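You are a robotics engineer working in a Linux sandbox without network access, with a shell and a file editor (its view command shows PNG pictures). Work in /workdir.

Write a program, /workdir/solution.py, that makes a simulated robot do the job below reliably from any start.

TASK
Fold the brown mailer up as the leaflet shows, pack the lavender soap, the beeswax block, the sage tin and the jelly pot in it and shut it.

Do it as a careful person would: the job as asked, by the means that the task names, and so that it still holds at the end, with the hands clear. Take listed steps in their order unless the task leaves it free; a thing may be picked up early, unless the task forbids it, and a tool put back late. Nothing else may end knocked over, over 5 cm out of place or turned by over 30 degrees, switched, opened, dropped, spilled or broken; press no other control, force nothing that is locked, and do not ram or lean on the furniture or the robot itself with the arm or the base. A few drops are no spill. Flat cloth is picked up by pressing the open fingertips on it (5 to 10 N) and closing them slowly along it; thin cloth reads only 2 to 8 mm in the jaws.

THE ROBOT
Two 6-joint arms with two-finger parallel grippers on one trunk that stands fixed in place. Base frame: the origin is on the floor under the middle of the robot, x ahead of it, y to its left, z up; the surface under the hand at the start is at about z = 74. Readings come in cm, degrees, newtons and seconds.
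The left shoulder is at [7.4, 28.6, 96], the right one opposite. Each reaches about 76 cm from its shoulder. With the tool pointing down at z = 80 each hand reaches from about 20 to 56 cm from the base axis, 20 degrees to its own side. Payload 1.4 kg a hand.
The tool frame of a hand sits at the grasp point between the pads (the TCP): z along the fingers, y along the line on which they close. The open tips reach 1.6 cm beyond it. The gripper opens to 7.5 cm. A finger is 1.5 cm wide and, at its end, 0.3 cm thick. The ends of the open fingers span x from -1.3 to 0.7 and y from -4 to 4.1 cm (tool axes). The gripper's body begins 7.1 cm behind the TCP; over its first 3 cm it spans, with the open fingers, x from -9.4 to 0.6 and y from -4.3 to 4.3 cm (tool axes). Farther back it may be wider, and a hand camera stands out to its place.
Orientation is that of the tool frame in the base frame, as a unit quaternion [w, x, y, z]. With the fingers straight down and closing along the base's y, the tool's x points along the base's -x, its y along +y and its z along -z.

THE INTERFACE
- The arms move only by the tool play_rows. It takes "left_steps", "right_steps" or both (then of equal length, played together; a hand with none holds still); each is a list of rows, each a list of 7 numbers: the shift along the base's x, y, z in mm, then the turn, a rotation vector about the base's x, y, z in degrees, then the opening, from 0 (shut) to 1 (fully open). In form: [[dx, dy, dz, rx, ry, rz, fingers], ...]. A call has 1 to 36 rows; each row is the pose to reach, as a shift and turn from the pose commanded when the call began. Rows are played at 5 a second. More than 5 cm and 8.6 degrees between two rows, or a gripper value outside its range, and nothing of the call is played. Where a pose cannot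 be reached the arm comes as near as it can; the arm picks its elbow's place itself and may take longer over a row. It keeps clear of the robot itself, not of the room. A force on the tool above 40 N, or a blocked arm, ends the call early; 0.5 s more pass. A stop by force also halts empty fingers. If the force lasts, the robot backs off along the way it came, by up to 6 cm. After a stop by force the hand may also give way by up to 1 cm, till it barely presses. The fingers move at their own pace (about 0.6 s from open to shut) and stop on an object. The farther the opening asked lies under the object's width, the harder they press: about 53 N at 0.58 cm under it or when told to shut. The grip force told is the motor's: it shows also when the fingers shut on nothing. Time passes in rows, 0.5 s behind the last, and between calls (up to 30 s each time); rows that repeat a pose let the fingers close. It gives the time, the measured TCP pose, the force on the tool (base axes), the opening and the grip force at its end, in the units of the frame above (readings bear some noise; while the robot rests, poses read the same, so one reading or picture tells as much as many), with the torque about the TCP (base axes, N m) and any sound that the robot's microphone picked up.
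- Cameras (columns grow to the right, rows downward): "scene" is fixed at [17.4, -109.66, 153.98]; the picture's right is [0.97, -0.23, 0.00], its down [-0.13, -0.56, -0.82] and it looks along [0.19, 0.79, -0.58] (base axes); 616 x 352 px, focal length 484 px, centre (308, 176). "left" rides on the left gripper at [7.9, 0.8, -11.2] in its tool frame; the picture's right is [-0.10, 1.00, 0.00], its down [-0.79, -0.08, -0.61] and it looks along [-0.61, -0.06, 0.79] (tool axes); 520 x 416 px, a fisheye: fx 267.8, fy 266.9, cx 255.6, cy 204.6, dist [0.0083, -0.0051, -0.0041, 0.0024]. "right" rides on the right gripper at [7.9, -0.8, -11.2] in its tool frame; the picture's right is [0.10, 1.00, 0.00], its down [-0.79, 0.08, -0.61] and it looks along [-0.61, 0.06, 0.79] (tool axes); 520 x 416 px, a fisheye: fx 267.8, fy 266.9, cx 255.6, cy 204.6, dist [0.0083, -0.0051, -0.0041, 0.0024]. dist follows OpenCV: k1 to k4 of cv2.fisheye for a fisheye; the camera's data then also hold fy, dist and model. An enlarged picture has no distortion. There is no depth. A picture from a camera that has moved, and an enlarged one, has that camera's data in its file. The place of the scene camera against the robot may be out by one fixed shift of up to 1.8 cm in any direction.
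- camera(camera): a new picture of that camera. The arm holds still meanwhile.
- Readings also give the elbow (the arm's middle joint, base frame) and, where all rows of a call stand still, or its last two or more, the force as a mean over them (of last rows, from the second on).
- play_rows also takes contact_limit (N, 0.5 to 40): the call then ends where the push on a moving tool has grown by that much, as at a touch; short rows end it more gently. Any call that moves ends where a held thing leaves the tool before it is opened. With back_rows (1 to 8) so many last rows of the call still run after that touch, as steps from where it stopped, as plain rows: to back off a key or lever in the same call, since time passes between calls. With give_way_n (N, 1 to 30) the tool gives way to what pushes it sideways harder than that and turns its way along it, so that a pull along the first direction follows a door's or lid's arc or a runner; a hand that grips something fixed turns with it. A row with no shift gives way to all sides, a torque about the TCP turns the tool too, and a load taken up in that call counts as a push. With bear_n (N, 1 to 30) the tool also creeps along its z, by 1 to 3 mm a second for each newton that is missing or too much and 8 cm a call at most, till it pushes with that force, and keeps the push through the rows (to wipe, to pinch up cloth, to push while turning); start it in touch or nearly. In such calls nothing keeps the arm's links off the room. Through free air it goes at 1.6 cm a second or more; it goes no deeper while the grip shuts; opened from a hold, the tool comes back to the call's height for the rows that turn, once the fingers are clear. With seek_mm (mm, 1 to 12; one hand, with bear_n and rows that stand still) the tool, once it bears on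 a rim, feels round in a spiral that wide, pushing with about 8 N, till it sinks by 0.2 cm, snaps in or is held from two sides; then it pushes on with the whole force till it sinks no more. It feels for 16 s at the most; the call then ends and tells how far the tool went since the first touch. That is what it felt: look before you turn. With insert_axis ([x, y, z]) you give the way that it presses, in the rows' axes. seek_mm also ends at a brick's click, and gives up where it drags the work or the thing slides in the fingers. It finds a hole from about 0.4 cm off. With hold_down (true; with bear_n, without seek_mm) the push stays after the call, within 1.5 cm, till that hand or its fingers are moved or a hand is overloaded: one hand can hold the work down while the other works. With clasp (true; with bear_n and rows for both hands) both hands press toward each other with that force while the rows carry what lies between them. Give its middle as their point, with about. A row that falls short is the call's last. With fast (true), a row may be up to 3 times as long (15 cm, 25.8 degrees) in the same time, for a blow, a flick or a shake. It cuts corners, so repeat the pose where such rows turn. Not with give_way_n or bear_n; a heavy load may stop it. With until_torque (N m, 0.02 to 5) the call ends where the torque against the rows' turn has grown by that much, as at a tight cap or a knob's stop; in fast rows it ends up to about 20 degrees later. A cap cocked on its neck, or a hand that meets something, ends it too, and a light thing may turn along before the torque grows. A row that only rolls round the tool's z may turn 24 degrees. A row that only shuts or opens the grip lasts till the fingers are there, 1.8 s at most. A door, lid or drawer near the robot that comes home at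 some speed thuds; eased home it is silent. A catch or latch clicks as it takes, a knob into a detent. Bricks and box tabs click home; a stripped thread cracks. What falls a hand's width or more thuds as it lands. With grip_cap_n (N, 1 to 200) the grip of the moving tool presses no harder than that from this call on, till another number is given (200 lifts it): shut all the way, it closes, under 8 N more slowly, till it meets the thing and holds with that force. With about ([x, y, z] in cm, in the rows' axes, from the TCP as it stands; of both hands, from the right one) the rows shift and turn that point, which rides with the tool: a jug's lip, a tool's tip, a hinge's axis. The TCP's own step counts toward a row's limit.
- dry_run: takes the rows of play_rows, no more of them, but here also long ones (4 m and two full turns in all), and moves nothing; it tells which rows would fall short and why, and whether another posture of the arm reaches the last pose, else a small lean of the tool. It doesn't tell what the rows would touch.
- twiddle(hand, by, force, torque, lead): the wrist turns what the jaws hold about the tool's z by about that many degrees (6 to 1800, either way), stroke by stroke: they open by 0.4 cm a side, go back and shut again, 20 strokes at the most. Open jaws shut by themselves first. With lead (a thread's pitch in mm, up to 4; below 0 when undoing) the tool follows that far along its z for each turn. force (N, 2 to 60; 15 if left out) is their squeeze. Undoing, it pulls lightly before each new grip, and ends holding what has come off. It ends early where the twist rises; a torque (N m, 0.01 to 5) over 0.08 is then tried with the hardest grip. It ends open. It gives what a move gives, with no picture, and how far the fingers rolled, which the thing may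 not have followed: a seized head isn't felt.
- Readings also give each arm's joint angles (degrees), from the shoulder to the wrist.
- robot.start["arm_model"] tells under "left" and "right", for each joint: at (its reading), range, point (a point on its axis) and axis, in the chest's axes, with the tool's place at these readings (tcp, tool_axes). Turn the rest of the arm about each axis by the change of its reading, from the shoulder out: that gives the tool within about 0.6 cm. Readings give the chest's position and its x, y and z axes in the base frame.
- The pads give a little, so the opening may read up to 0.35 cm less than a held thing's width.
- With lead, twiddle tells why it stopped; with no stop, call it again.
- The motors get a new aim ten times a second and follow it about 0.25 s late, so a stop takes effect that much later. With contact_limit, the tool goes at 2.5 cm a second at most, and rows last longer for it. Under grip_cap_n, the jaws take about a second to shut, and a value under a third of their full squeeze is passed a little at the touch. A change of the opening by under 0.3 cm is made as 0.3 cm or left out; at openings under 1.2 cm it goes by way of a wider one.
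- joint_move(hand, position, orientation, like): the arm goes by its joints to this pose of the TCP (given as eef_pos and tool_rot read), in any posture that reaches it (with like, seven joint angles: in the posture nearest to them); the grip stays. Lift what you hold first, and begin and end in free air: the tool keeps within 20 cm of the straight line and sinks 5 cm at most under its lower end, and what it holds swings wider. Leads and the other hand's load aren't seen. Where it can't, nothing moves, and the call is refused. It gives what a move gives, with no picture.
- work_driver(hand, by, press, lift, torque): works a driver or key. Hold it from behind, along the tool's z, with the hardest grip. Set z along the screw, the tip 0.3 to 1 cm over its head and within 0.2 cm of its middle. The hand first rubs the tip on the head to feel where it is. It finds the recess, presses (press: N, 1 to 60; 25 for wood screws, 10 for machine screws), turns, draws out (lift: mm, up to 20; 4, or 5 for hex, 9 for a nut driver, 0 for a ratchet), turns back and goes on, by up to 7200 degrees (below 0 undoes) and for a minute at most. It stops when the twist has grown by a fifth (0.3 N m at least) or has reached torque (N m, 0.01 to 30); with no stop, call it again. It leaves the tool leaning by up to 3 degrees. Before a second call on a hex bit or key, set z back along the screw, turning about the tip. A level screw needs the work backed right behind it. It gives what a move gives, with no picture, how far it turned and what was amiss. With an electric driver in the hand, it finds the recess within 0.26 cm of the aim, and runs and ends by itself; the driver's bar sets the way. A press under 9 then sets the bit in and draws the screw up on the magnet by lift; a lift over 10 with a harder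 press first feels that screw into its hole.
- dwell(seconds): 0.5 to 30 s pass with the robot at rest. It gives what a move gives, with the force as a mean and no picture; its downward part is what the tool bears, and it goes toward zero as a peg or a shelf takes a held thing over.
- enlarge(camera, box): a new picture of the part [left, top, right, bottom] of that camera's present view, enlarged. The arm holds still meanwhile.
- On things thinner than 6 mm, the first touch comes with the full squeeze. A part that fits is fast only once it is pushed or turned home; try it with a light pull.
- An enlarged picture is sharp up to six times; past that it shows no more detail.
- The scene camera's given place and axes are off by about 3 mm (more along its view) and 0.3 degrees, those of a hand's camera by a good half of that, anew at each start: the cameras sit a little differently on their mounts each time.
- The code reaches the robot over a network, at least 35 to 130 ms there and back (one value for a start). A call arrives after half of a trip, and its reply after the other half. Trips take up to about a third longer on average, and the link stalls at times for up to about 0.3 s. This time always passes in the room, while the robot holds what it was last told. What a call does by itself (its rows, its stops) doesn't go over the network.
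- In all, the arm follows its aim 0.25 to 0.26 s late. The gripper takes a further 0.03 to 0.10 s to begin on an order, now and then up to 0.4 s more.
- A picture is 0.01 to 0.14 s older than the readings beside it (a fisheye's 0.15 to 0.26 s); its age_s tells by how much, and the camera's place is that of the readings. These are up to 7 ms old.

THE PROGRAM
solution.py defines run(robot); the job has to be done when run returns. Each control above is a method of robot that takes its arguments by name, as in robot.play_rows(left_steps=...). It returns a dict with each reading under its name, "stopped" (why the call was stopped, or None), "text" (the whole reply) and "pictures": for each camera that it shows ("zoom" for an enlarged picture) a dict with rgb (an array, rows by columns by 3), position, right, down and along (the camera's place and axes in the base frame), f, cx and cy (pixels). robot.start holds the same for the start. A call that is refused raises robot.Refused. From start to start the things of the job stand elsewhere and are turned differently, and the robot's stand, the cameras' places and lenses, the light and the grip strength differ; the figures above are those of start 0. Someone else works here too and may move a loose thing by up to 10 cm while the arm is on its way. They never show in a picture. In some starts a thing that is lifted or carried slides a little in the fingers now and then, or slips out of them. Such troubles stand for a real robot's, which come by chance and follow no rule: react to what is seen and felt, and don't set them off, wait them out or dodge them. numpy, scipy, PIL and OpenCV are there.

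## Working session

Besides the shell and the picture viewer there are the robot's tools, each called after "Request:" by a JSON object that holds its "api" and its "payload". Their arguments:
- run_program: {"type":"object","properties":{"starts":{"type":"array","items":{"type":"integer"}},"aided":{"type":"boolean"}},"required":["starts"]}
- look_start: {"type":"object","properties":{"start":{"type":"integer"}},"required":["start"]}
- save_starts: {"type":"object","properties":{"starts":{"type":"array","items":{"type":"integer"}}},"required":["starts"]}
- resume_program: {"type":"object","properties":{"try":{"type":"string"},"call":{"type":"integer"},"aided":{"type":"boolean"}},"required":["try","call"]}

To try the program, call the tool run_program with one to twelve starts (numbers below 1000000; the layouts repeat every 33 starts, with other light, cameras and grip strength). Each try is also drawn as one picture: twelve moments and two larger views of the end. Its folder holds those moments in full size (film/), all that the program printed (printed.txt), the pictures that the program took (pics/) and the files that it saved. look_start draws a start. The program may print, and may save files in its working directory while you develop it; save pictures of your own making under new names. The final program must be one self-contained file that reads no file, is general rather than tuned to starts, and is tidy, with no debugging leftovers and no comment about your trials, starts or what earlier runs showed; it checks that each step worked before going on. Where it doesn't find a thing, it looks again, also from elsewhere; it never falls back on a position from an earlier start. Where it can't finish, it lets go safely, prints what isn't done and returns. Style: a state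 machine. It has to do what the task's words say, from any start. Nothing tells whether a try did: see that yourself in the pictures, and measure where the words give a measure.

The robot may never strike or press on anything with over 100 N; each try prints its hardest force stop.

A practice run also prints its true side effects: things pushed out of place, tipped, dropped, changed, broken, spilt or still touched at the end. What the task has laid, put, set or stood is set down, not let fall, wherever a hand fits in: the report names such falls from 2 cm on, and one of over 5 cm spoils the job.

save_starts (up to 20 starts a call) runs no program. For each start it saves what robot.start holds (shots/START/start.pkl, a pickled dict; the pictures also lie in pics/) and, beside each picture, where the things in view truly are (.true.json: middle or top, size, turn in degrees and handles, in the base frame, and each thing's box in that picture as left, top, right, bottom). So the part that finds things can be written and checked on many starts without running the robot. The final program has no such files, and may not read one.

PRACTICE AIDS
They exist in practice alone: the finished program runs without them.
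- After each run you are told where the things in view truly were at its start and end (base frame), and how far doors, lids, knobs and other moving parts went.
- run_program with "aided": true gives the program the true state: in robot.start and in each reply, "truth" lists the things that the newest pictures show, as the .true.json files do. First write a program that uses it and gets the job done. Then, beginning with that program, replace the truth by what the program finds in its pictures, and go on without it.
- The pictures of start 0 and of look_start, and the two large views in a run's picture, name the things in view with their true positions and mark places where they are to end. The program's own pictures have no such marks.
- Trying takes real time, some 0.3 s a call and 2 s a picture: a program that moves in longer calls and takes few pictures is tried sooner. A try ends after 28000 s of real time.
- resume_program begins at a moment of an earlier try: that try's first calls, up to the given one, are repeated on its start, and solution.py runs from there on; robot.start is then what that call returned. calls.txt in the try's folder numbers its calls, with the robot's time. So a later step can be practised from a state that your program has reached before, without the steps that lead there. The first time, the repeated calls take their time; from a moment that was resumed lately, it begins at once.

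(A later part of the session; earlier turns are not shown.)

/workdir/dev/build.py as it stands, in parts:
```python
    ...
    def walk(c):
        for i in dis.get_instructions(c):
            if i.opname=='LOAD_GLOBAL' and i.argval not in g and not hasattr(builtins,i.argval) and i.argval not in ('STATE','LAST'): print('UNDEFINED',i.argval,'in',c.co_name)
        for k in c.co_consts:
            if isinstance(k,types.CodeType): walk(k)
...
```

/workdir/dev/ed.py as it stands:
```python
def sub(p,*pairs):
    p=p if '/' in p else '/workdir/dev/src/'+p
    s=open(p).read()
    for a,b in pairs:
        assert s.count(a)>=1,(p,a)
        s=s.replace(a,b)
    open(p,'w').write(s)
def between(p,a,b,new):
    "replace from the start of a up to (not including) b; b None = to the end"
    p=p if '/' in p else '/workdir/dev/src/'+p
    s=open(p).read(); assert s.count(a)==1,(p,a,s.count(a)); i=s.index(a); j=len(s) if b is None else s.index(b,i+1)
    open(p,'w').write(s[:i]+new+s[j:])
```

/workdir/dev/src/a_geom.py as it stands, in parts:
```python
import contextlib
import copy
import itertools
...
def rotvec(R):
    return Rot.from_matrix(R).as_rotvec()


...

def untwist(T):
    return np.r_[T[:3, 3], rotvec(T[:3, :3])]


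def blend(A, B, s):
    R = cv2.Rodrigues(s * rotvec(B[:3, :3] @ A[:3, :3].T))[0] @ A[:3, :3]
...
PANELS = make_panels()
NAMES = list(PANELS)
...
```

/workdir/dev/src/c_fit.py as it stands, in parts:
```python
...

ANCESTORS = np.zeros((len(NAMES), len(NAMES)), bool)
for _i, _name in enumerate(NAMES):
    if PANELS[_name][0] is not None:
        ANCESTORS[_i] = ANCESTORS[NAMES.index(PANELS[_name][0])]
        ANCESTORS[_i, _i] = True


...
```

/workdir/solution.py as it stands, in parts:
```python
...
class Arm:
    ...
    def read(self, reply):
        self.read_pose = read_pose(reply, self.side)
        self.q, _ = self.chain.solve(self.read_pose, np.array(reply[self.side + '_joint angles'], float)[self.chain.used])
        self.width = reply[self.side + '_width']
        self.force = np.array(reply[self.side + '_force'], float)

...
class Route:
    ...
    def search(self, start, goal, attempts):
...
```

```bash
cd /workdir/dev && sed -n 1,234p src/j_fold.py
```

```text
# ---------------------------------------------------------------- the folds of the mailer

BENCH, FAR_BENCH = flat_pose(40.7, 0, 0), flat_pose(43.5, 0, 0)
EAR_FLICK, FLAP_FLICK = ((8.9, 15.2), 32, 40), ((-0.5, 22.87), 8, 76)
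BITE = np.array([28.5, 0, 0])
STRADDLES = [(v, tilt, back) for v in (0, 1.5) for tilt in (0, -10) for back in (1, -1)]


def flap_of(side):
    return wall_of(side)[:3]


def rocked(degrees):
    """The motion of the mailer as it rocks back on the crease of its back wall."""
    return about((FLOOR_HALF[0], 0, 0), Y, degrees)


def scooping(side, tip, lean=43, width=OPEN, push=(0, 0, 0)):
    """The lower of a hand's open fingers before the front wall, with its tip at (x, z)."""
    s = SIGN[side]
    return Way(pad((tip[0], 6.5 * s, tip[1]), leaning(-15 * s, lean), heading(75 * s), X, width), width, push)


class Folder(Hands):
    """The ways in which the hands get at each fold."""

    # card that lies flat on the table

    def swivel(self, yaw):
        """One hand on the lid and one on the floor turn the blank towards a heading, no farther back than it lay. It slips and follows only in part."""
        box, places, paths, others = self.belief.box, [], {}, NOTHING
        for s in np.linspace(0, 1, 7):
            place = flat_pose(box[0, 3], (1 - s ** 3 / 2) * box[1, 3], yaw_of(box) + s * (yaw - yaw_of(box)))
            places.append(shifted(place, min(self.far_end - 3 * s - self.mailer(place=place)[:, 0].max(), 0) * X))
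        for side, u in zip(sorted(SIDES, key=lambda side: -SIGN[side] * yaw), (22, -1)):
            course = self.plan_drag(side, [apply(inverse(box) @ place, (u, 4 * SIGN[side], CARD)) for place in places], others=others)
            self.approach(course)
            self.busy.add(side)
            paths[side], others = course.ways[1:], self.swept(course)
        self.go(paths, speed=0.8)
        self.busy.clear()
        self.belief.box = places[-1]
        self.belief.forget_place(2.0, 8.0)

    def plan_flick(self, side, names, edge, first, to):
        """An open finger lifts the last of these panels twice: a little by friction on its cut edge, then from under that edge."""
        crease, inwards = names[0], -SIGN[side] * Y
        stances = [(ahead, back) for ahead in (0, 8, 16, 24) for back in (-1, 1)]

        def station(lean, angle, load, thrust, shift=0):
            folds = {**dict.fromkeys(names, 9 * load), crease: angle}
            angles = {**self.belief.angles, **folds}
            tip, normal = spot_on(angles, names[-1], (edge[0], SIGN[side] * edge[1]))
            along = panel_poses(angles)[names[-1]][:3, :3] @ inwards
            lift = (load * MOMENT[crease[:-1]] - thrust * lever(angles, crease, tip, along)) / lever(angles, crease, tip, normal)
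            tip = tip + 0.05 * normal + np.interp(angle, (20, 60), (0, 1.2)) * along + shift
            poses = [pad(tip, slanting(ahead, lean * inwards[1]), back * X, inwards, 3.0) for ahead, back in stances]
            return Station(poses, 3.0, thrust * along + lift * normal, folds, names, np.array([(ahead / 20) ** 2 for ahead, _ in stances]))

        off, ajar, rest = 1.2 * Z - 0.9 * inwards, rest_of(first) + 2, 0.85 * rest_of(to)
        rubbing = [(0, 0, 0, off), (0, 0, 5), (first / 2, first / (first + 6), 5), (first, 1, 4.5), (ajar, 0.1, 3), (ajar, 0, 0, -inwards)]
        lifting = ([(0, 0, 0, off), (0, 0, 3.5), (4, 0.6, 3.5)] + [(a, 1, 3) for a in stages(12, to, 15)]
                   + [((to + rest) / 2, 0.5, 2), (rest, 0, 0), (rest, 0, 0, -2.5 * inwards)])
        return self.plan_rigid(side, [station(6.5, *mark) for mark in rubbing] + [station(25, *mark) for mark in lifting])

    def seat(self, side, way):
        """Sets a fingertip on the table beside a cut edge and slides it against that."""
        inwards = -SIGN[side] * Y
        beside = shifted(way.T, -0.9 * inwards)
        self.go({side: [shifted(beside, -0.5 * Z), Way(beside, None, -6 * Z)]}, speed=0.5)
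        self.felt(side, TABLE)
        self.go({side: [Way(way.T, None, way.push + 3 * inwards - 6 * Z), Way(way.T, None, way.push - 5 * Z)]}, speed=0.5, leading=0)

    def flick(self, side, names, edge, first, to):
        course = self.prepare([(partial(self.plan_flick, side, names, edge, first, to), FLOOR_SPOTS)], 28)
        self.seat(side, course.ways[1])
        self.shove(side, course.ways[2:4], speed=0.8)
        self.robot.dwell(seconds=8)
        self.shove(side, course.ways[4:7], speed=0.6)
        self.seat(side, course.ways[7])
        self.shove(side, course.ways[8:], speed=0.9)
        self.belief.expect(names[0], self.creased(names[0], to), 9)
        self.belief.loosen(names[1:], 2.5)
        self.belief.nudged(0.3, 1)

    def plan_pry(self, side):
        """The lower of the open fingers slides in under the raised back ear and on under the back wall, and lifts that by its edge."""
        s = SIGN[side]
        stances = [(lean, yaw, roll) for lean in (64, 60) for yaw in (8, 15, 22, 29, 36) for roll in (0.75, 0.5, 0.25, 0)]
        dislike = np.array([(64 - lean) / 20 + ((yaw - 15) / 20) ** 2 + (0.75 - roll) ** 2 for lean, yaw, roll in stances])
        spare = ('back', 'lid', 'backear' + SUFFIX[side], 'wing' + SUFFIX[side])

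        def station(v, z, angle=0, force=0):
            tip, wall, poses = np.array([11.1, v * s, z]), panel_poses({'back': angle})['back'], []
            for lean, yaw, roll in stances:
                along = leaning(-90 * s, lean) + np.tan(np.radians(yaw)) * X
                edge = tip + along * (9.5 - v) * s / along[1]
                T = about(edge, -Y, roll * angle) @ pad(tip, along, -X, Z, 5.0)
                poses.append(shifted(T, apply(wall, edge * (1, 1, 0)) - edge + z * Z) if angle else T)
            return Station(poses, 5.0, force * (wall[:3, 2] - 0.25 * s * Y), {'back': angle}, spare, dislike)

        sliding = (18, 3), (16.5, 0.7), (15.3, 0.2), (14, 0.2), (11, 0.4), (9.8, 0.7), (6.6, 0.7)
        lifting = (7, 1.0, 25, 6), (7, 1.5 + min(self.attempts['back'] / 2, 1), 40, 7)
        leaving = (7.5, 0.3, 22), (12, 2), (17.5, 2)
        return self.plan_rigid(side, [station(*mark) for mark in sliding + lifting + leaving])

    def pry(self, side):
        far_ear = [(u, -v * SIGN[side], CARD) for u in (8.5, 10) for v in (11, 12.5)]
        course = self.prepare([(partial(self.plan_pry, side), far_ear)])
        self.go({side: course.ways[1]}, speed=1.2)
        self.settle([side])
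        self.watch(side)
        self.busy.add(side)
        self.go({side: course.ways[2:7]}, speed=0.6)
        self.go({side: self.here(side)}, leading=0)
        self.belief.loosen(['backear' + SUFFIX[side]], 8)
        self.belief.nudged(0.5, 2)
        self.hold(self.plan_hold(course, FLOOR_SPOTS, 28), 28, lying=False)
        self.belief.expect('back', self.creased('back', 42), 8)
        extra = 1.0
        for way in course.ways[7:9]:
            for _ in range(3):
                self.shove(side, [Way(way.T, None, extra * way.push)], speed=0.7)
                lag = apply(way.T, TIP * Z)[2] - self.tip(side)[2]
                extra = np.clip(extra + 0.35 * lag, 0.3, 1.6)
                if lag < 0.35:
                    break
        self.robot.dwell(seconds=5)
        self.shove(side, course.ways[9:])
        self.busy.discard(side)
        self.attempts['back'] += 1
        self.belief.nudged(0.7, 3)

    def plan_haul(self, side, places):
        s, steps = SIGN[side], [{}] * len(places)
        if side in self.locked:
            return self.plan_twist(side, 'outer' + SUFFIX[side], [(u, 15.2 * s) for u in (-3.6, -2, 0)], s * np.arange(270, 320, 7), steps, places)
        return self.plan_twist(side, 'wing' + SUFFIX[side], [(19.8, 12.4 * s), (17.8, 12.2 * s)], s * np.arange(200, 290, 7), steps, places)

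    def haul(self, goal):
        """Pinches a wing of the raised lid, or a finished side wall, and takes the mailer to a place on the table."""
        self.let_go()
        places = [blend(self.belief.box, goal, s) for s in (0.33, 0.67, 1)]
        course = min((self.plan_haul(side, places) for side in SIDES), key=lambda course: course.cost)
        side = course.side
        self.retire(OTHER[side])
        self.approach(course)
        self.seize(course)
        T = self.here(side)
        self.move({side: [shifted(place @ T, 0.5 * Z) for place in [self.belief.box] + places] + [goal @ T]}, speed=1.2)
        self.settle([side], 0.3)
        self.belief.box = goal
        self.belief.forget_place(1.0, 3.0)
        self.belief.loosen(['back', course.panel], 2.5)
        self.release(side)
        self.watch(side)
        self.inspect(side, 'back')

    def plan_drape(self, side):
        sag = max(self.belief.angles['back'] - 70, 0)
        low = rocked(np.clip(sag - 7, 0, 12))
        edge = apply(low @ rocked(-sag), spot_on(self.belief.angles, 'front', (-12.38, 0))[0])
        high = shifted(low, (5.5 - edge[2]) * Z)
        return self.plan_haul(OTHER[side], [self.belief.box @ high, self.belief.box @ low]), high, low

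    def drape_front(self, side):
        """The other hand lifts the mailer by a wing, and lowers its front wall on the finger that this one slips under it."""
        other, (course, high, low) = OTHER[side], self.plan_drape(side)
        self.approach(course)
        self.seize(course)
        T = self.here(other)
        self.go({other: high @ T}, speed=1.0)
        self.go({side: scooping(side, (-9.2, 1.5))}, speed=0.8)
        self.settle([side], 0.2, 2)
        self.go({other: low @ T}, speed=0.8)
        self.release(other, 10)
        self.belief.loosen(['back', course.panel], 7)

    def scoop_front(self, side):
        """A finger gets under the front wall and, as the other hand presses the floor down, raises it."""
        s, other, depth = SIGN[side], OTHER[side], 1.9 + 0.4 * min(self.attempts['scoop'], 2)
        self.attempts['scoop'] += 1

        def raising(angle):
            point, towards = spot_on({'front': angle}, 'front', (depth - 12.38, 0))
            if angle < 47:
                point = spot_on({'front': angle}, 'front', (-12.38, 0))[0] + np.interp(angle, (20, 47), (3, depth)) * leaning(0, 43)
                towards = unit(towards + 0.4 * X)
            return scooping(side, point[::2], np.interp(angle, (60, 140), (43, 48)), np.interp(angle, (25, 50), (6, depth + 1)),
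                            self.spring('front', angle) / 4.7 * towards)

        self.let_go()
        self.arrive(side, scooping(side, (-15.5, 3.5), 40))
        self.go({side: scooping(side, (-15, 1.5), 40)}, speed=1.0)
        self.busy.add(side)
        if self.belief.angles['front'] < 24:
            self.drape_front(side)
        T = hand((0.8, -3.8 * s, CARD + 0.25), slanting(3, 21 * s), heading(-110 * s))
        self.cloud = np.vstack([self.cloud] + [self.mailer(spare=['floor'], place=self.belief.box @ rocked(tilt)) for tilt in (8, 16, 24)])
        self.bring(other, Way(shifted(T, (-4, -4 * s, 8)), 0))
        self.mind()
        self.go({other: shifted(T, (-0.5, 0, 3.5))}, speed=1.5)
        self.settle([other], 0.3)
        self.go({other: T}, speed=0.7)
        self.go({other: Way(T, None, -12 * Z)}, speed=0.7)
        self.bear_down(other, 28)
        self.belief.box = self.belief.box @ flat_pose(0.9, 0, -4.5 * s, 0)
        self.belief.nudged(1.0, 4)
        self.belief.expect('front', 16 + 0.7 * self.belief.angles['front'], 8)
        self.belief.expect('back', 75, 7)
        self.glance(side)
        self.shove(side, [raising(a) for a in (30, 40, 50, 60, 75, 90, 105, 115, 125)], speed=0.8)
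        self.robot.dwell(seconds=5)
        self.shove(side, [raising(a) for a in (105, 85, 70, 55)])
        self.reach_for(side, shifted(self.meant(side), (-2.5, 0, 3)))
        self.busy.discard(side)
        self.belief.expect('front', self.creased('front', 115), 12)
        self.belief.nudged(1.3, 6)
        self.let_go()

    # the side walls

    def rolling(self, side, raised, rolled, force, reach=4.3, slack=0.0):
        """The inner finger on a side flap that is raised and rolled by these angles."""
        s, (outer, top, inner) = SIGN[side], flap_of(side)
        folds = {outer: raised, top: min(0.75 * rolled, 90), inner: rolled - min(0.75 * rolled, 90)}
        lean = np.interp(raised + rolled, (40, 106, 178), (35, 28, 0)) if rolled < 85 else 1.3 * (90 - raised)
        width = (np.interp(rolled, (55, 72, 88, 105, 120, 180), (0, 3, 6.8, 6.2, 5.1, 0.9)) + slack) * (max(raised, rolled) > 85)
        T = panel_poses(folds)[inner]
        push = force * (T[:3, 2] - s * T[:3, 1] * np.interp(raised + rolled, (150, 200), (0.4, 0)))
        poses = np.array([pad(apply(T, (u, s * (16.81 + reach), -0.15)) - s * slack / 2 * Y, slanting(ahead, -lean * s), -X, s * Y, min(width, OPEN))
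                          for u in (-1.5, -0.5, 0.5) for ahead in (16, 22, 28, 34, 40)])
```

```bash
cd /workdir/dev && python3 - <<'E'
from ed import sub
sub('a_geom.py',("import contextlib\n",'''"""Folds the brown mailer up, packs the four goods in it and shuts it.

Job, at the end, is the state machine. It rests on a belief about the mailer's place, its fold angles and the
arms' errors, which is fitted to the pictures of the hands' cameras. Lengths are in cm, angles in degrees.
"""
import contextlib
'''))
sub('c_fit.py',('''ANCESTORS = np.zeros((len(NAMES), len(NAMES)), bool)
for _i, _name in enumerate(NAMES):
    if PANELS[_name][0] is not None:
        ANCESTORS[_i] = ANCESTORS[NAMES.index(PANELS[_name][0])]
        ANCESTORS[_i, _i] = True
''','''def make_ancestors():
    """For each panel, the folds that move it."""
    ancestors = np.zeros((len(NAMES), len(NAMES)), bool)
    for i, (parent, *_) in enumerate(PANELS.values()):
        if parent:
            ancestors[i] = ancestors[NAMES.index(parent)]
            ancestors[i, i] = True
    return ancestors


ANCESTORS = make_ancestors()
'''))
E
python3 build.py x_t.py x_r.py && (time python3 mock.py 092_start52:61) 2>&1 | tail -22 | cut -c1-160
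python3 build.py && python3 - <<'E'
import re,ast
t=open('/workdir/solution.py').read()
tree=ast.parse(t)
names=[n.name for n in ast.walk(tree) if isinstance(n,(ast.FunctionDef,ast.ClassDef))]
names+=[x.id for n in tree.body if isinstance(n,ast.Assign) for tt in n.targets for x in ast.walk(tt) if isinstance(x,ast.Name)]
names+=[(a.asname or a.name) for n in tree.body if isinstance(n,(ast.Import,ast.ImportFrom)) for a in n.names]
print('unused:',[n for n in set(names) if len(re.findall(r'\b'+n+r'\b',t))<2])
print(len(t.split('\n')),'lines; longest',max(map(len,t.split('\n'))), [l for l in t.split('\n') if re.search(r'open\(|truth|pickle|print\(',l)])
E
```

```text
NO ATTRIBUTE flare
NO ATTRIBUTE berth
NO ATTRIBUTE scene
092_start52:61 back_ h0.2 r0.2 (2s) | back_ h0.1 r0.2 h0.3 (2s) | back_ h0.2 l0.9 (2s) | back_ h0.6 l0.4 (3s) | back_ h0.6 l0.3 (2s) | front l0.0 r0.3 (3s) | fr

real	1m6.459s
user	1m7.971s
sys	0m0.266s
NO ATTRIBUTE berth
NO ATTRIBUTE flare
unused: ['run', 'untwist']
2994 lines; longest 159 ['    def sprang_open(self, side):', '    def plan_reopen(self, side):', '    def reopen(self):', '            if self.clicks > clicks or not self.sprang_open(side):', '            side = self.reopen()', "                print(f'{state}: {trouble}')", "            print('Not done:', ', '.join(list(TRIES)[list(TRIES).index(state):]))"]
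```

```bash
cd /workdir/dev && python3 - <<'E'
from ed import sub
sub('a_geom.py',('''def untwist(T):
    return np.r_[T[:3, 3], rotvec(T[:3, :3])]


''',''))
E
python3 build.py x_t.py x_r.py >/dev/null; python3 mock.py 092_start52:61 2>&1 | tail -3 | fold -w 200 | tail -8; python3 build.py; tail -5 ../solution.py
```

```text
092_start52:61 back_ h0.2 r0.2 (2s) | back_ h0.1 r0.2 h0.3 (2s) | back_ h0.2 l0.9 (2s) | back_ h0.6 l0.4 (3s) | back_ h0.6 l0.3 (2s) | front l0.0 r0.3 (3s) | front r0.2 h0.3 l1.2 (4s) | ears h0.3 l0.4
 (2s) | ears h0.3 l0.8 (1s) | ears h0.4 r0.3 (2s) | ears h0.4 r0.8 (1s) | side_ h0.4 r0.0 (1s) | side_ h0.2 r0.3 (2s) | side_ h0.2 r0.0 r0.1 (1s) | side_ h0.3 l0.4 (2s) | side_ h0.9 l0.0 l0.2 (1s) | w
ings h0.6 l0.1 (2s) | wings h0.6 l0.2 (3s) | wings h0.5 r0.1 (3s) | wings h1.4 r0.2 (5s) | pack DRAW (0s) | tuck h0.5 l0.3 (1s) | shut l0.0 r0.2 (2s) | shut l0.0 (1s)
NO ATTRIBUTE berth
NO ATTRIBUTE flare
            print('Not done:', ', '.join(list(TRIES)[list(TRIES).index(state):]))


def run(robot):
    Job(robot).work()
```

Request:
{"api": "run_program", "payload": {"starts": [135,136,140,143,147,149,150,153,156,159,163,164]}}

```text
start 135: the program ran to its end; ended at 2085 s after 920 calls; force stops 0; side effects: none; picture: runs/103_start135/film.png
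truly, at the start (base frame, cm): brown mailer middle [33.7, 5.3, 74.1], turned -118.0 degrees; lavender soap middle [52.6, -24.4, 75.2], turned 95.0 degrees; brown mailer inside top [34.1, 5.1, 74.3], turned -118.0 degrees; beeswax block middle [30.3, 33.9, 75.0], turned -141.0 degrees; sage tin middle [59.8, 21.9, 75.2], turned -174.0 degrees; jelly pot middle [35.0, -25.0, 75.9], turned -19.0 degrees; brown mailer left outer wall middle [39.9, 16.8, 74.1], turned to 0.0 degrees (shut 90.0, open 0.0); brown mailer left front ear middle [31.4, 20.4, 74.1], turned to -0.0 degrees (shut 90.0, open 0.0); brown mailer left wall top middle [41.5, 19.8, 74.1], turned to 0.0 degrees (shut 90.0, open 0.0); brown mailer left inner wall middle [43.1, 22.9, 74.1], turned to 0.0 degrees (shut 90.0, open 0.0); brown mailer front wall middle [25.5, 9.7, 74.1], turned to 0.0 degrees (shut 90.0, open 0.0); brown mailer left back ear middle [47.6, 11.8, 74.1], turned to 0.0 degrees (shut 90.0, open 0.0); brown mailer right outer wall middle [27.6, -6.2, 74.1], turned to 0.0 degrees (shut 90.0, open 0.0); brown mailer right wall top middle [25.9, -9.2, 74.1], turned to 0.0 degrees (shut 90.0, open 0.0); brown mailer back wall middle [41.9, 0.9, 74.1], turned to -0.0 degrees (shut 90.0, open 0.0); brown mailer right inner wall middle [24.3, -12.3, 74.1], turned to 0.0 degrees (shut 90.0, open 0.0)
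truly, at the end (base frame, cm): brown mailer middle [39.5, -0.7, 74.1], turned -93.0 degrees; brown mailer right wall top middle [38.9, -10.2, 80.5], turned to 89.0 degrees (shut 90.0, open 0.0); brown mailer left wall top middle [40.0, 8.8, 80.5], turned to 86.0 degrees (shut 90.0, open 0.0); brown mailer right outer wall middle [38.9, -10.5, 77.3], turned to 89.6 degrees (shut 90.0, open 0.0); brown mailer right inner wall middle [38.9, -9.8, 77.4], turned to 90.3 degrees (shut 90.0, open 0.0); brown mailer left outer wall middle [40.1, 9.2, 77.3], turned to 89.6 degrees (shut 90.0, open 0.0); brown mailer left inner wall middle [40.0, 8.5, 77.4], turned to 93.3 degrees (shut 90.0, open 0.0); brown mailer lid middle [39.5, -0.7, 80.2], turned to 91.0 degrees (shut 90.0, open 0.0); brown mailer front wall middle [33.3, -0.3, 77.3], turned to 89.2 degrees (shut 90.0, open 0.0)
truly, parts that move: brown mailer left outer wall turns from 90 (shut) to 0 (open) degrees: 0 at the start, 0 to 90.4 on the way, 89.6 at the end; brown mailer left front ear turns from 90 (shut) to 0 (open) degrees: -0 at the start, -27.8 to 145.4 on the way, 89.5 at the end; brown mailer left wall top turns from 90 (shut) to 0 (open) degrees: 0 at the start, 0 to 88.6 on the way, 86 at the end; brown mailer left inner wall turns from 90 (shut) to 0 (open) degrees: 0 at the start, 0 to 111.2 on the way, 93.3 at the end; brown mailer front wall turns from 90 (shut) to 0 (open) degrees: 0 at the start, 0 to 148.1 on the way, 89.2 at the end; brown mailer left back ear turns from 90 (shut) to 0 (open) degrees: 0 at the start, -27.8 to 156.1 on the way, 89.6 at the end; brown mailer right outer wall turns from 90 (shut) to 0 (open) degrees: 0 at the start, 0 to 90.4 on the way, 89.6 at the end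; brown mailer right wall top turns from 90 (shut) to 0 (open) degrees: 0 at the start, 0 to 92.7 on the way, 89 at the end
back_wall: the right hand was stopped
back_wall: the right hand was stopped
back_wall: the right hand was stopped

start 136: the program ran to its end; ended at 2022 s after 903 calls; force stops 0; side effects: none; picture: runs/103_start136/film.png
truly, at the start (base frame, cm): brown mailer middle [36.3, 2.7, 74.1], turned -119.0 degrees; lavender soap middle [51.8, -26.1, 75.2], turned -149.0 degrees; brown mailer inside top [36.6, 2.5, 74.3], turned -119.0 degrees; beeswax block middle [57.2, 25.9, 75.0], turned 178.0 degrees; sage tin middle [36.0, 27.5, 75.2], turned 27.0 degrees; jelly pot middle [40.6, -36.4, 75.9], turned 4.0 degrees; brown mailer right outer wall middle [30.0, -8.7, 74.1], turned to 0.0 degrees (shut 90.0, open 0.0); brown mailer right wall top middle [28.3, -11.7, 74.1], turned to 0.0 degrees (shut 90.0, open 0.0); brown mailer right inner wall middle [26.7, -14.7, 74.1], turned to 0.0 degrees (shut 90.0, open 0.0); brown mailer right back ear middle [38.4, -12.4, 74.1], turned to 0.0 degrees (shut 90.0, open 0.0); brown mailer right front ear middle [22.4, -3.6, 74.1], turned to -0.0 degrees (shut 90.0, open 0.0); brown mailer back wall middle [44.5, -1.8, 74.1], turned to -0.0 degrees (shut 90.0, open 0.0); brown mailer right lid wing middle [47.2, -15.9, 74.1], turned to 0.0 degrees (shut 90.0, open 0.0); brown mailer front wall middle [28.2, 7.2, 74.1], turned to 0.0 degrees (shut 90.0, open 0.0); brown mailer lid middle [52.5, -6.2, 74.1], turned to -0.0 degrees (shut 90.0, open 0.0); brown mailer left back ear middle [50.2, 9.0, 74.1], turned to 0.0 degrees (shut 90.0, open 0.0)
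truly, at the end (base frame, cm): brown mailer middle [39.6, -0.4, 74.1], turned -92.0 degrees; brown mailer left wall top middle [39.9, 9.1, 80.5], turned to 79.5 degrees (shut 90.0, open 0.0); brown mailer right wall top middle [39.2, -9.9, 80.5], turned to 81.5 degrees (shut 90.0, open 0.0); brown mailer left outer wall middle [39.9, 9.5, 77.3], turned to 89.7 degrees (shut 90.0, open 0.0); brown mailer right outer wall middle [39.2, -10.2, 77.3], turned to 89.6 degrees (shut 90.0, open 0.0); brown mailer left inner wall middle [39.9, 8.8, 77.5], turned to 99.7 degrees (shut 90.0, open 0.0); brown mailer right inner wall middle [39.2, -9.5, 77.4], turned to 97.8 degrees (shut 90.0, open 0.0); brown mailer lid middle [39.6, -0.4, 80.2], turned to 91.1 degrees (shut 90.0, open 0.0); brown mailer front wall middle [33.4, -0.1, 77.3], turned to 89.2 degrees (shut 90.0, open 0.0); brown mailer back wall middle [45.7, -0.6, 77.3], turned to 91.1 degrees (shut 90.0, open 0.0)
truly, parts that move: brown mailer right outer wall turns from 90 (shut) to 0 (open) degrees: 0 at the start, -3.4 to 90.4 on the way, 89.6 at the end; brown mailer right wall top turns from 90 (shut) to 0 (open) degrees: 0 at the start, 0 to 89.7 on the way, 81.5 at the end; brown mailer right inner wall turns from 90 (shut) to 0 (open) degrees: 0 at the start, 0 to 110.6 on the way, 97.8 at the end; brown mailer right back ear turns from 90 (shut) to 0 (open) degrees: 0 at the start, -16.2 to 148.2 on the way, 89.6 at the end; brown mailer right front ear turns from 90 (shut) to 0 (open) degrees: -0 at the start, -27.8 to 156.8 on the way, 89.5 at the end; brown mailer back wall turns from 90 (shut) to 0 (open) degrees: -0 at the start, -0 to 91.2 on the way, 91.1 at the end; brown mailer right lid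 wing turns from 90 (shut) to 0 (open) degrees: 0 at the start, -4.2 to 147.3 on the way, 89.1 at the end; brown mailer front wall turns from 90 (shut) to 0 (open) degrees: 0 at the start, 0 to 148.2 on the way, 89.2 at the end
clear: the right hand did not get to [ 53.3 -30.   78.2]
clear: the lavender soap is not in the fingers
clear: the lavender soap is not where it was
pack: the left hand did not get to [38.3 -4.7 84.1]
pack: the sage tin is not in the fingers

start 140: the program ran to its end; ended at 1879 s after 873 calls; force stops 0; side effects: none; picture: runs/103_start140/film.png
truly, at the start (base frame, cm): brown mailer middle [45.0, -6.0, 74.1], turned -112.0 degrees; lavender soap middle [54.3, -35.5, 75.2], turned 117.0 degrees; brown mailer inside top [45.3, -6.1, 74.3], turned -112.0 degrees; beeswax block middle [58.6, 21.2, 75.0], turned -122.0 degrees; sage tin middle [35.3, 26.9, 75.2], turned 102.0 degrees; jelly pot middle [36.0, -31.7, 75.9], turned 92.0 degrees; brown mailer right wall top middle [38.9, -21.3, 74.1], turned to 0.0 degrees (shut 90.0, open 0.0); brown mailer right inner wall middle [37.6, -24.5, 74.1], turned to 0.0 degrees (shut 90.0, open 0.0); brown mailer right outer wall middle [40.2, -18.0, 74.1], turned to 0.0 degrees (shut 90.0, open 0.0); brown mailer right front ear middle [31.9, -14.0, 74.1], turned to -0.0 degrees (shut 90.0, open 0.0); brown mailer left front ear middle [41.0, 8.8, 74.1], turned to -0.0 degrees (shut 90.0, open 0.0); brown mailer front wall middle [36.3, -2.5, 74.1], turned to 0.0 degrees (shut 90.0, open 0.0); brown mailer right back ear middle [49.0, -20.7, 74.1], turned to 0.0 degrees (shut 90.0, open 0.0); brown mailer left outer wall middle [49.8, 6.1, 74.1], turned to 0.0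 degrees (shut 90.0, open 0.0); brown mailer left wall top middle [51.0, 9.4, 74.1], turned to 0.0 degrees (shut 90.0, open 0.0); brown mailer left inner wall middle [52.3, 12.5, 74.1], turned to 0.0 degrees (shut 90.0, open 0.0)
truly, at the end (base frame, cm): brown mailer middle [39.0, -1.7, 74.1], turned -93.0 degrees; brown mailer right wall top middle [38.4, -11.2, 80.4], turned to 93.9 degrees (shut 90.0, open 0.0); brown mailer right outer wall middle [38.4, -11.5, 77.3], turned to 89.6 degrees (shut 90.0, open 0.0); brown mailer left wall top middle [39.5, 7.8, 80.5], turned to 88.2 degrees (shut 90.0, open 0.0); brown mailer right inner wall middle [38.4, -10.8, 77.3], turned to 85.5 degrees (shut 90.0, open 0.0); brown mailer left front ear middle [36.1, 8.0, 77.2], turned to 89.5 degrees (shut 90.0, open 0.0); brown mailer left outer wall middle [39.6, 8.2, 77.3], turned to 89.6 degrees (shut 90.0, open 0.0); brown mailer left inner wall middle [39.5, 7.5, 77.4], turned to 91.1 degrees (shut 90.0, open 0.0); brown mailer left lid wing middle [39.5, 7.1, 77.9], turned to 89.4 degrees (shut 90.0, open 0.0); brown mailer lid middle [39.0, -1.7, 80.2], turned to 91.0 degrees (shut 90.0, open 0.0); brown mailer front wall middle [32.8, -1.3, 77.3], turned to 89.2 degrees (shut 90.0, open 0.0); brown mailer tuck flap middle [33.1, -1.3, 77.2], turned to 88.6 degrees (shut 90.0, open 0.0); brown mailer back wall middle [45.0, -2.0, 77.3], turned to 91.2 degrees (shut 90.0, open 0.0)
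truly, parts that move: brown mailer right wall top turns from 90 (shut) to 0 (open) degrees: 0 at the start, 0 to 94.9 on the way, 93.9 at the end; brown mailer right inner wall turns from 90 (shut) to 0 (open) degrees: 0 at the start, 0 to 100.8 on the way, 85.5 at the end; brown mailer right outer wall turns from 90 (shut) to 0 (open) degrees: 0 at the start, -2.7 to 90.4 on the way, 89.6 at the end; brown mailer right front ear turns from 90 (shut) to 0 (open) degrees: -0 at the start, -27.8 to 167.8 on the way, 89.5 at the end; brown mailer left front ear turns from 90 (shut) to 0 (open) degrees: -0 at the start, -27.8 to 151 on the way, 89.5 at the end; brown mailer front wall turns from 90 (shut) to 0 (open) degrees: 0 at the start, 0 to 148.1 on the way, 89.2 at the end; brown mailer right back ear turns from 90 (shut) to 0 (open) degrees: 0 at the start, -17.9 to 147.2 on the way, 89.6 at the end; brown mailer left outer wall turns from 90 (shut) to 0 (open) degrees: 0 at the start, 0 to 90.4 on the way, 89.6 at the end
clear: the lavender soap is not where it was

start 143: the program ran to its end; ended at 1953 s after 832 calls; force stops 0; side effects: none; picture: runs/103_start143/film.png
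truly, at the start (base frame, cm): brown mailer middle [44.4, 5.7, 74.1], turned -55.0 degrees; lavender soap middle [58.8, -24.7, 75.2], turned 170.0 degrees; brown mailer inside top [44.7, 5.9, 74.3], turned -55.0 degrees; beeswax block middle [42.5, 31.4, 75.0], turned -110.0 degrees; sage tin middle [32.6, 31.6, 75.2], turned 131.0 degrees; jelly pot middle [50.2, -31.7, 75.9], turned -18.0 degrees; brown mailer left front ear middle [29.8, 10.4, 74.1], turned to -0.0 degrees (shut 90.0, open 0.0); brown mailer left outer wall middle [36.9, 16.3, 74.1], turned to 0.0 degrees (shut 90.0, open 0.0); brown mailer left wall top middle [34.9, 19.2, 74.1], turned to 0.0 degrees (shut 90.0, open 0.0); brown mailer left inner wall middle [32.9, 22.0, 74.1], turned to 0.0 degrees (shut 90.0, open 0.0); brown mailer right front ear middle [43.9, -9.6, 74.1], turned to -0.0 degrees (shut 90.0, open 0.0); brown mailer front wall middle [36.8, 0.4, 74.1], turned to 0.0 degrees (shut 90.0, open 0.0); brown mailer left back ear middle [44.8, 21.0, 74.1], turned to 0.0 degrees (shut 90.0, open 0.0); brown mailer back wall middle [52.0, 11.0, 74.1], turned to -0.0 degrees (shut 90.0, open 0.0); brown mailer right outer wall middle [51.8, -4.9, 74.1], turned to 0.0 degrees (shut 90.0, open 0.0); brown mailer right wall top middle [53.8, -7.8, 74.1], turned to 0.0 degrees (shut 90.0, open 0.0)
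truly, at the end (base frame, cm): brown mailer left wall top middle [39.0, 10.4, 80.4], turned to 93.8 degrees (shut 90.0, open 0.0); brown mailer right wall top middle [40.1, -8.6, 80.4], turned to 90.8 degrees (shut 90.0, open 0.0); brown mailer left outer wall middle [39.0, 10.7, 77.3], turned to 89.6 degrees (shut 90.0, open 0.0); brown mailer left inner wall middle [39.0, 10.0, 77.3], turned to 85.6 degrees (shut 90.0, open 0.0); brown mailer right outer wall middle [40.1, -8.9, 77.3], turned to 89.6 degrees (shut 90.0, open 0.0); brown mailer right inner wall middle [40.1, -8.2, 77.3], turned to 88.5 degrees (shut 90.0, open 0.0); brown mailer lid middle [39.6, 0.9, 80.2], turned to 91.0 degrees (shut 90.0, open 0.0); brown mailer front wall middle [33.4, 0.6, 77.3], turned to 89.2 degrees (shut 90.0, open 0.0); brown mailer tuck flap middle [33.7, 0.6, 77.2], turned to 88.6 degrees (shut 90.0, open 0.0); brown mailer back wall middle [45.6, 1.3, 77.3], turned to 91.2 degrees (shut 90.0, open 0.0)
truly, parts that move: brown mailer left front ear turns from 90 (shut) to 0 (open) degrees: -0 at the start, -27.8 to 154.2 on the way, 89.5 at the end; brown mailer left outer wall turns from 90 (shut) to 0 (open) degrees: 0 at the start, -1.9 to 90.3 on the way, 89.6 at the end; brown mailer left wall top turns from 90 (shut) to 0 (open) degrees: 0 at the start, 0 to 94.9 on the way, 93.8 at the end; brown mailer left inner wall turns from 90 (shut) to 0 (open) degrees: 0 at the start, 0 to 104.4 on the way, 85.6 at the end; brown mailer right front ear turns from 90 (shut) to 0 (open) degrees: -0 at the start, -27.8 to 163.6 on the way, 89.6 at the end; brown mailer front wall turns from 90 (shut) to 0 (open) degrees: 0 at the start, 0 to 148.2 on the way, 89.2 at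 the end; brown mailer left back ear turns from 90 (shut) to 0 (open) degrees: 0 at the start, -17.5 to 146.6 on the way, 89.6 at the end; brown mailer back wall turns from 90 (shut) to 0 (open) degrees: -0 at the start, -0 to 91.2 on the way, 91.2 at the end
clear: the beeswax block is not in the fingers

start 147: the program ran to its end; ended at 2065 s after 885 calls; force stops 0; side effects: none; picture: runs/103_start147/film.png
truly, at the start (base frame, cm): brown mailer middle [34.4, 0.3, 74.1], turned -90.0 degrees; lavender soap middle [55.4, -23.8, 75.2], turned -66.0 degrees; brown mailer inside top [34.8, 0.3, 74.3], turned -90.0 degrees; beeswax block middle [42.8, 37.0, 75.0], turned -31.0 degrees; sage tin middle [64.9, 20.8, 75.2], turned 13.0 degrees; jelly pot middle [63.5, -21.9, 75.9], turned -15.0 degrees; brown mailer left wall top middle [34.3, 16.8, 74.1], turned to 0.0 degrees (shut 90.0, open 0.0); brown mailer left inner wall middle [34.3, 20.3, 74.1], turned to 0.0 degrees (shut 90.0, open 0.0); brown mailer left outer wall middle [34.3, 13.3, 74.1], turned to 0.0 degrees (shut 90.0, open 0.0); brown mailer left back ear middle [43.5, 12.7, 74.1], turned to 0.0 degrees (shut 90.0, open 0.0); brown mailer left front ear middle [25.2, 12.5, 74.1], turned to -0.0 degrees (shut 90.0, open 0.0); brown mailer left lid wing middle [52.9, 11.5, 74.1], turned to 0.0 degrees (shut 90.0, open 0.0); brown mailer back wall middle [43.7, 0.4, 74.1], turned to -0.0 degrees (shut 90.0, open 0.0); brown mailer front wall middle [25.1, 0.3, 74.1], turned to 0.0 degrees (shut 90.0, open 0.0); brown mailer lid middle [52.9, 0.5, 74.1], turned to -0.0 degrees (shut 90.0, open 0.0); brown mailer right outer wall middle [34.5, -12.7, 74.1], turned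 to 0.0 degrees (shut 90.0, open 0.0)
truly, at the end (base frame, cm): brown mailer right wall top middle [39.8, -9.9, 80.4], turned to 91.1 degrees (shut 90.0, open 0.0); brown mailer left wall top middle [39.0, 9.2, 80.5], turned to 80.3 degrees (shut 90.0, open 0.0); brown mailer right outer wall middle [39.8, -10.2, 77.3], turned to 89.6 degrees (shut 90.0, open 0.0); brown mailer left outer wall middle [38.9, 9.5, 77.3], turned to 89.6 degrees (shut 90.0, open 0.0); brown mailer right lid wing middle [39.7, -9.1, 77.9], turned to 89.7 degrees (shut 90.0, open 0.0); brown mailer right inner wall middle [39.7, -9.5, 77.3], turned to 88.2 degrees (shut 90.0, open 0.0); brown mailer left inner wall middle [39.0, 8.8, 77.5], turned to 99.0 degrees (shut 90.0, open 0.0); brown mailer lid middle [39.4, -0.4, 80.2], turned to 91.0 degrees (shut 90.0, open 0.0); brown mailer front wall middle [33.2, -0.6, 77.3], turned to 89.2 degrees (shut 90.0, open 0.0); brown mailer tuck flap middle [33.5, -0.6, 77.2], turned to 88.6 degrees (shut 90.0, open 0.0); brown mailer back wall middle [45.4, -0.1, 77.3], turned to 91.2 degrees (shut 90.0, open 0.0)
truly, parts that move: brown mailer left wall top turns from 90 (shut) to 0 (open) degrees: 0 at the start, 0 to 81.7 on the way, 80.3 at the end; brown mailer left inner wall turns from 90 (shut) to 0 (open) degrees: 0 at the start, 0 to 102.2 on the way, 99 at the end; brown mailer left outer wall turns from 90 (shut) to 0 (open) degrees: 0 at the start, -2.9 to 90.4 on the way, 89.6 at the end; brown mailer left back ear turns from 90 (shut) to 0 (open) degrees: 0 at the start, -27.9 to 142.1 on the way, 89.6 at the end; brown mailer left front ear turns from 90 (shut) to 0 (open) degrees: -0 at the start, -26.6 to 150.4 on the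 way, 89.5 at the end; brown mailer left lid wing turns from 90 (shut) to 0 (open) degrees: 0 at the start, 0 to 143.9 on the way, 89.1 at the end; brown mailer back wall turns from 90 (shut) to 0 (open) degrees: -0 at the start, -0 to 91.2 on the way, 91.2 at the end; brown mailer front wall turns from 90 (shut) to 0 (open) degrees: 0 at the start, 0 to 147.3 on the way, 89.2 at the end
pack: the beeswax block is not where it was

start 149: the program ran to its end; ended at 2104 s after 908 calls; force stops 0; side effects: none; picture: runs/103_start149/film.png
truly, at the start (base frame, cm): brown mailer middle [43.4, -4.5, 74.1], turned -92.0 degrees; lavender soap middle [63.2, -26.3, 75.2], turned 121.0 degrees; brown mailer inside top [43.8, -4.5, 74.3], turned -92.0 degrees; beeswax block middle [51.2, 26.7, 75.0], turned 124.0 degrees; sage tin middle [33.2, 26.6, 75.2], turned -26.0 degrees; jelly pot middle [35.7, -35.0, 75.9], turned 10.0 degrees; brown mailer right front ear middle [33.8, -16.4, 74.1], turned to -0.0 degrees (shut 90.0, open 0.0); brown mailer front wall middle [34.1, -4.2, 74.1], turned to 0.0 degrees (shut 90.0, open 0.0); brown mailer right outer wall middle [42.9, -17.5, 74.1], turned to 0.0 degrees (shut 90.0, open 0.0); brown mailer right wall top middle [42.8, -21.0, 74.1], turned to 0.0 degrees (shut 90.0, open 0.0); brown mailer right inner wall middle [42.7, -24.4, 74.1], turned to 0.0 degrees (shut 90.0, open 0.0); brown mailer right back ear middle [52.1, -17.1, 74.1], turned to 0.0 degrees (shut 90.0, open 0.0); brown mailer left front ear middle [34.7, 8.0, 74.1], turned to -0.0 degrees (shut 90.0, open 0.0); brown mailer back wall middle [52.7, -4.8, 74.1], turned to -0.0 degrees (shut 90.0, open 0.0); brown mailer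 left outer wall middle [43.9, 8.5, 74.1], turned to 0.0 degrees (shut 90.0, open 0.0); brown mailer left wall top middle [44.0, 12.0, 74.1], turned to 0.0 degrees (shut 90.0, open 0.0)
truly, at the end (base frame, cm): brown mailer middle [39.8, -0.7, 74.1], turned -93.0 degrees; brown mailer right wall top middle [39.2, -10.2, 80.5], turned to 87.8 degrees (shut 90.0, open 0.0); brown mailer left wall top middle [40.3, 8.8, 80.5], turned to 88.2 degrees (shut 90.0, open 0.0); brown mailer right outer wall middle [39.2, -10.5, 77.3], turned to 89.6 degrees (shut 90.0, open 0.0); brown mailer right inner wall middle [39.3, -9.8, 77.4], turned to 91.5 degrees (shut 90.0, open 0.0); brown mailer left outer wall middle [40.3, 9.2, 77.3], turned to 89.6 degrees (shut 90.0, open 0.0); brown mailer left inner wall middle [40.3, 8.4, 77.4], turned to 91.1 degrees (shut 90.0, open 0.0); brown mailer lid middle [39.8, -0.7, 80.2], turned to 91.0 degrees (shut 90.0, open 0.0); brown mailer front wall middle [33.6, -0.3, 77.3], turned to 89.2 degrees (shut 90.0, open 0.0); brown mailer tuck flap middle [33.9, -0.4, 77.2], turned to 88.6 degrees (shut 90.0, open 0.0); brown mailer back wall middle [45.8, -1.0, 77.3], turned to 91.2 degrees (shut 90.0, open 0.0)
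truly, parts that move: brown mailer right front ear turns from 90 (shut) to 0 (open) degrees: -0 at the start, -27.8 to 148 on the way, 89.5 at the end; brown mailer front wall turns from 90 (shut) to 0 (open) degrees: 0 at the start, 0 to 148.3 on the way, 89.2 at the end; brown mailer right outer wall turns from 90 (shut) to 0 (open) degrees: 0 at the start, -2.4 to 90.9 on the way, 89.6 at the end; brown mailer right wall top turns from 90 (shut) to 0 (open) degrees: 0 at the start, 0 to 98.2 on the way, 87.8 at the end; brown mailer right inner wall turns from 90 (shut) to 0 (open) degrees: 0 at the start, 0 to 110.4 on the way, 91.5 at the end; brown mailer right back ear turns from 90 (shut) to 0 (open) degrees: 0 at the start, -25.4 to 148.8 on the way, 89.6 at the end; brown mailer left front ear turns from 90 (shut) to 0 (open) degrees: -0 at the start, -27.8 to 148.9 on the way, 89.5 at the end; brown mailer back wall turns from 90 (shut) to 0 (open) degrees: -0 at the start, -0 to 91.2 on the way, 91.2 at the end
pack: the left hand did not get to [38.1 -5.  84. ]
pack: the sage tin is not in the fingers

start 150: the program ran to its end; ended at 1799 s after 824 calls; force stops 0; side effects: none; picture: runs/103_start150/film.png
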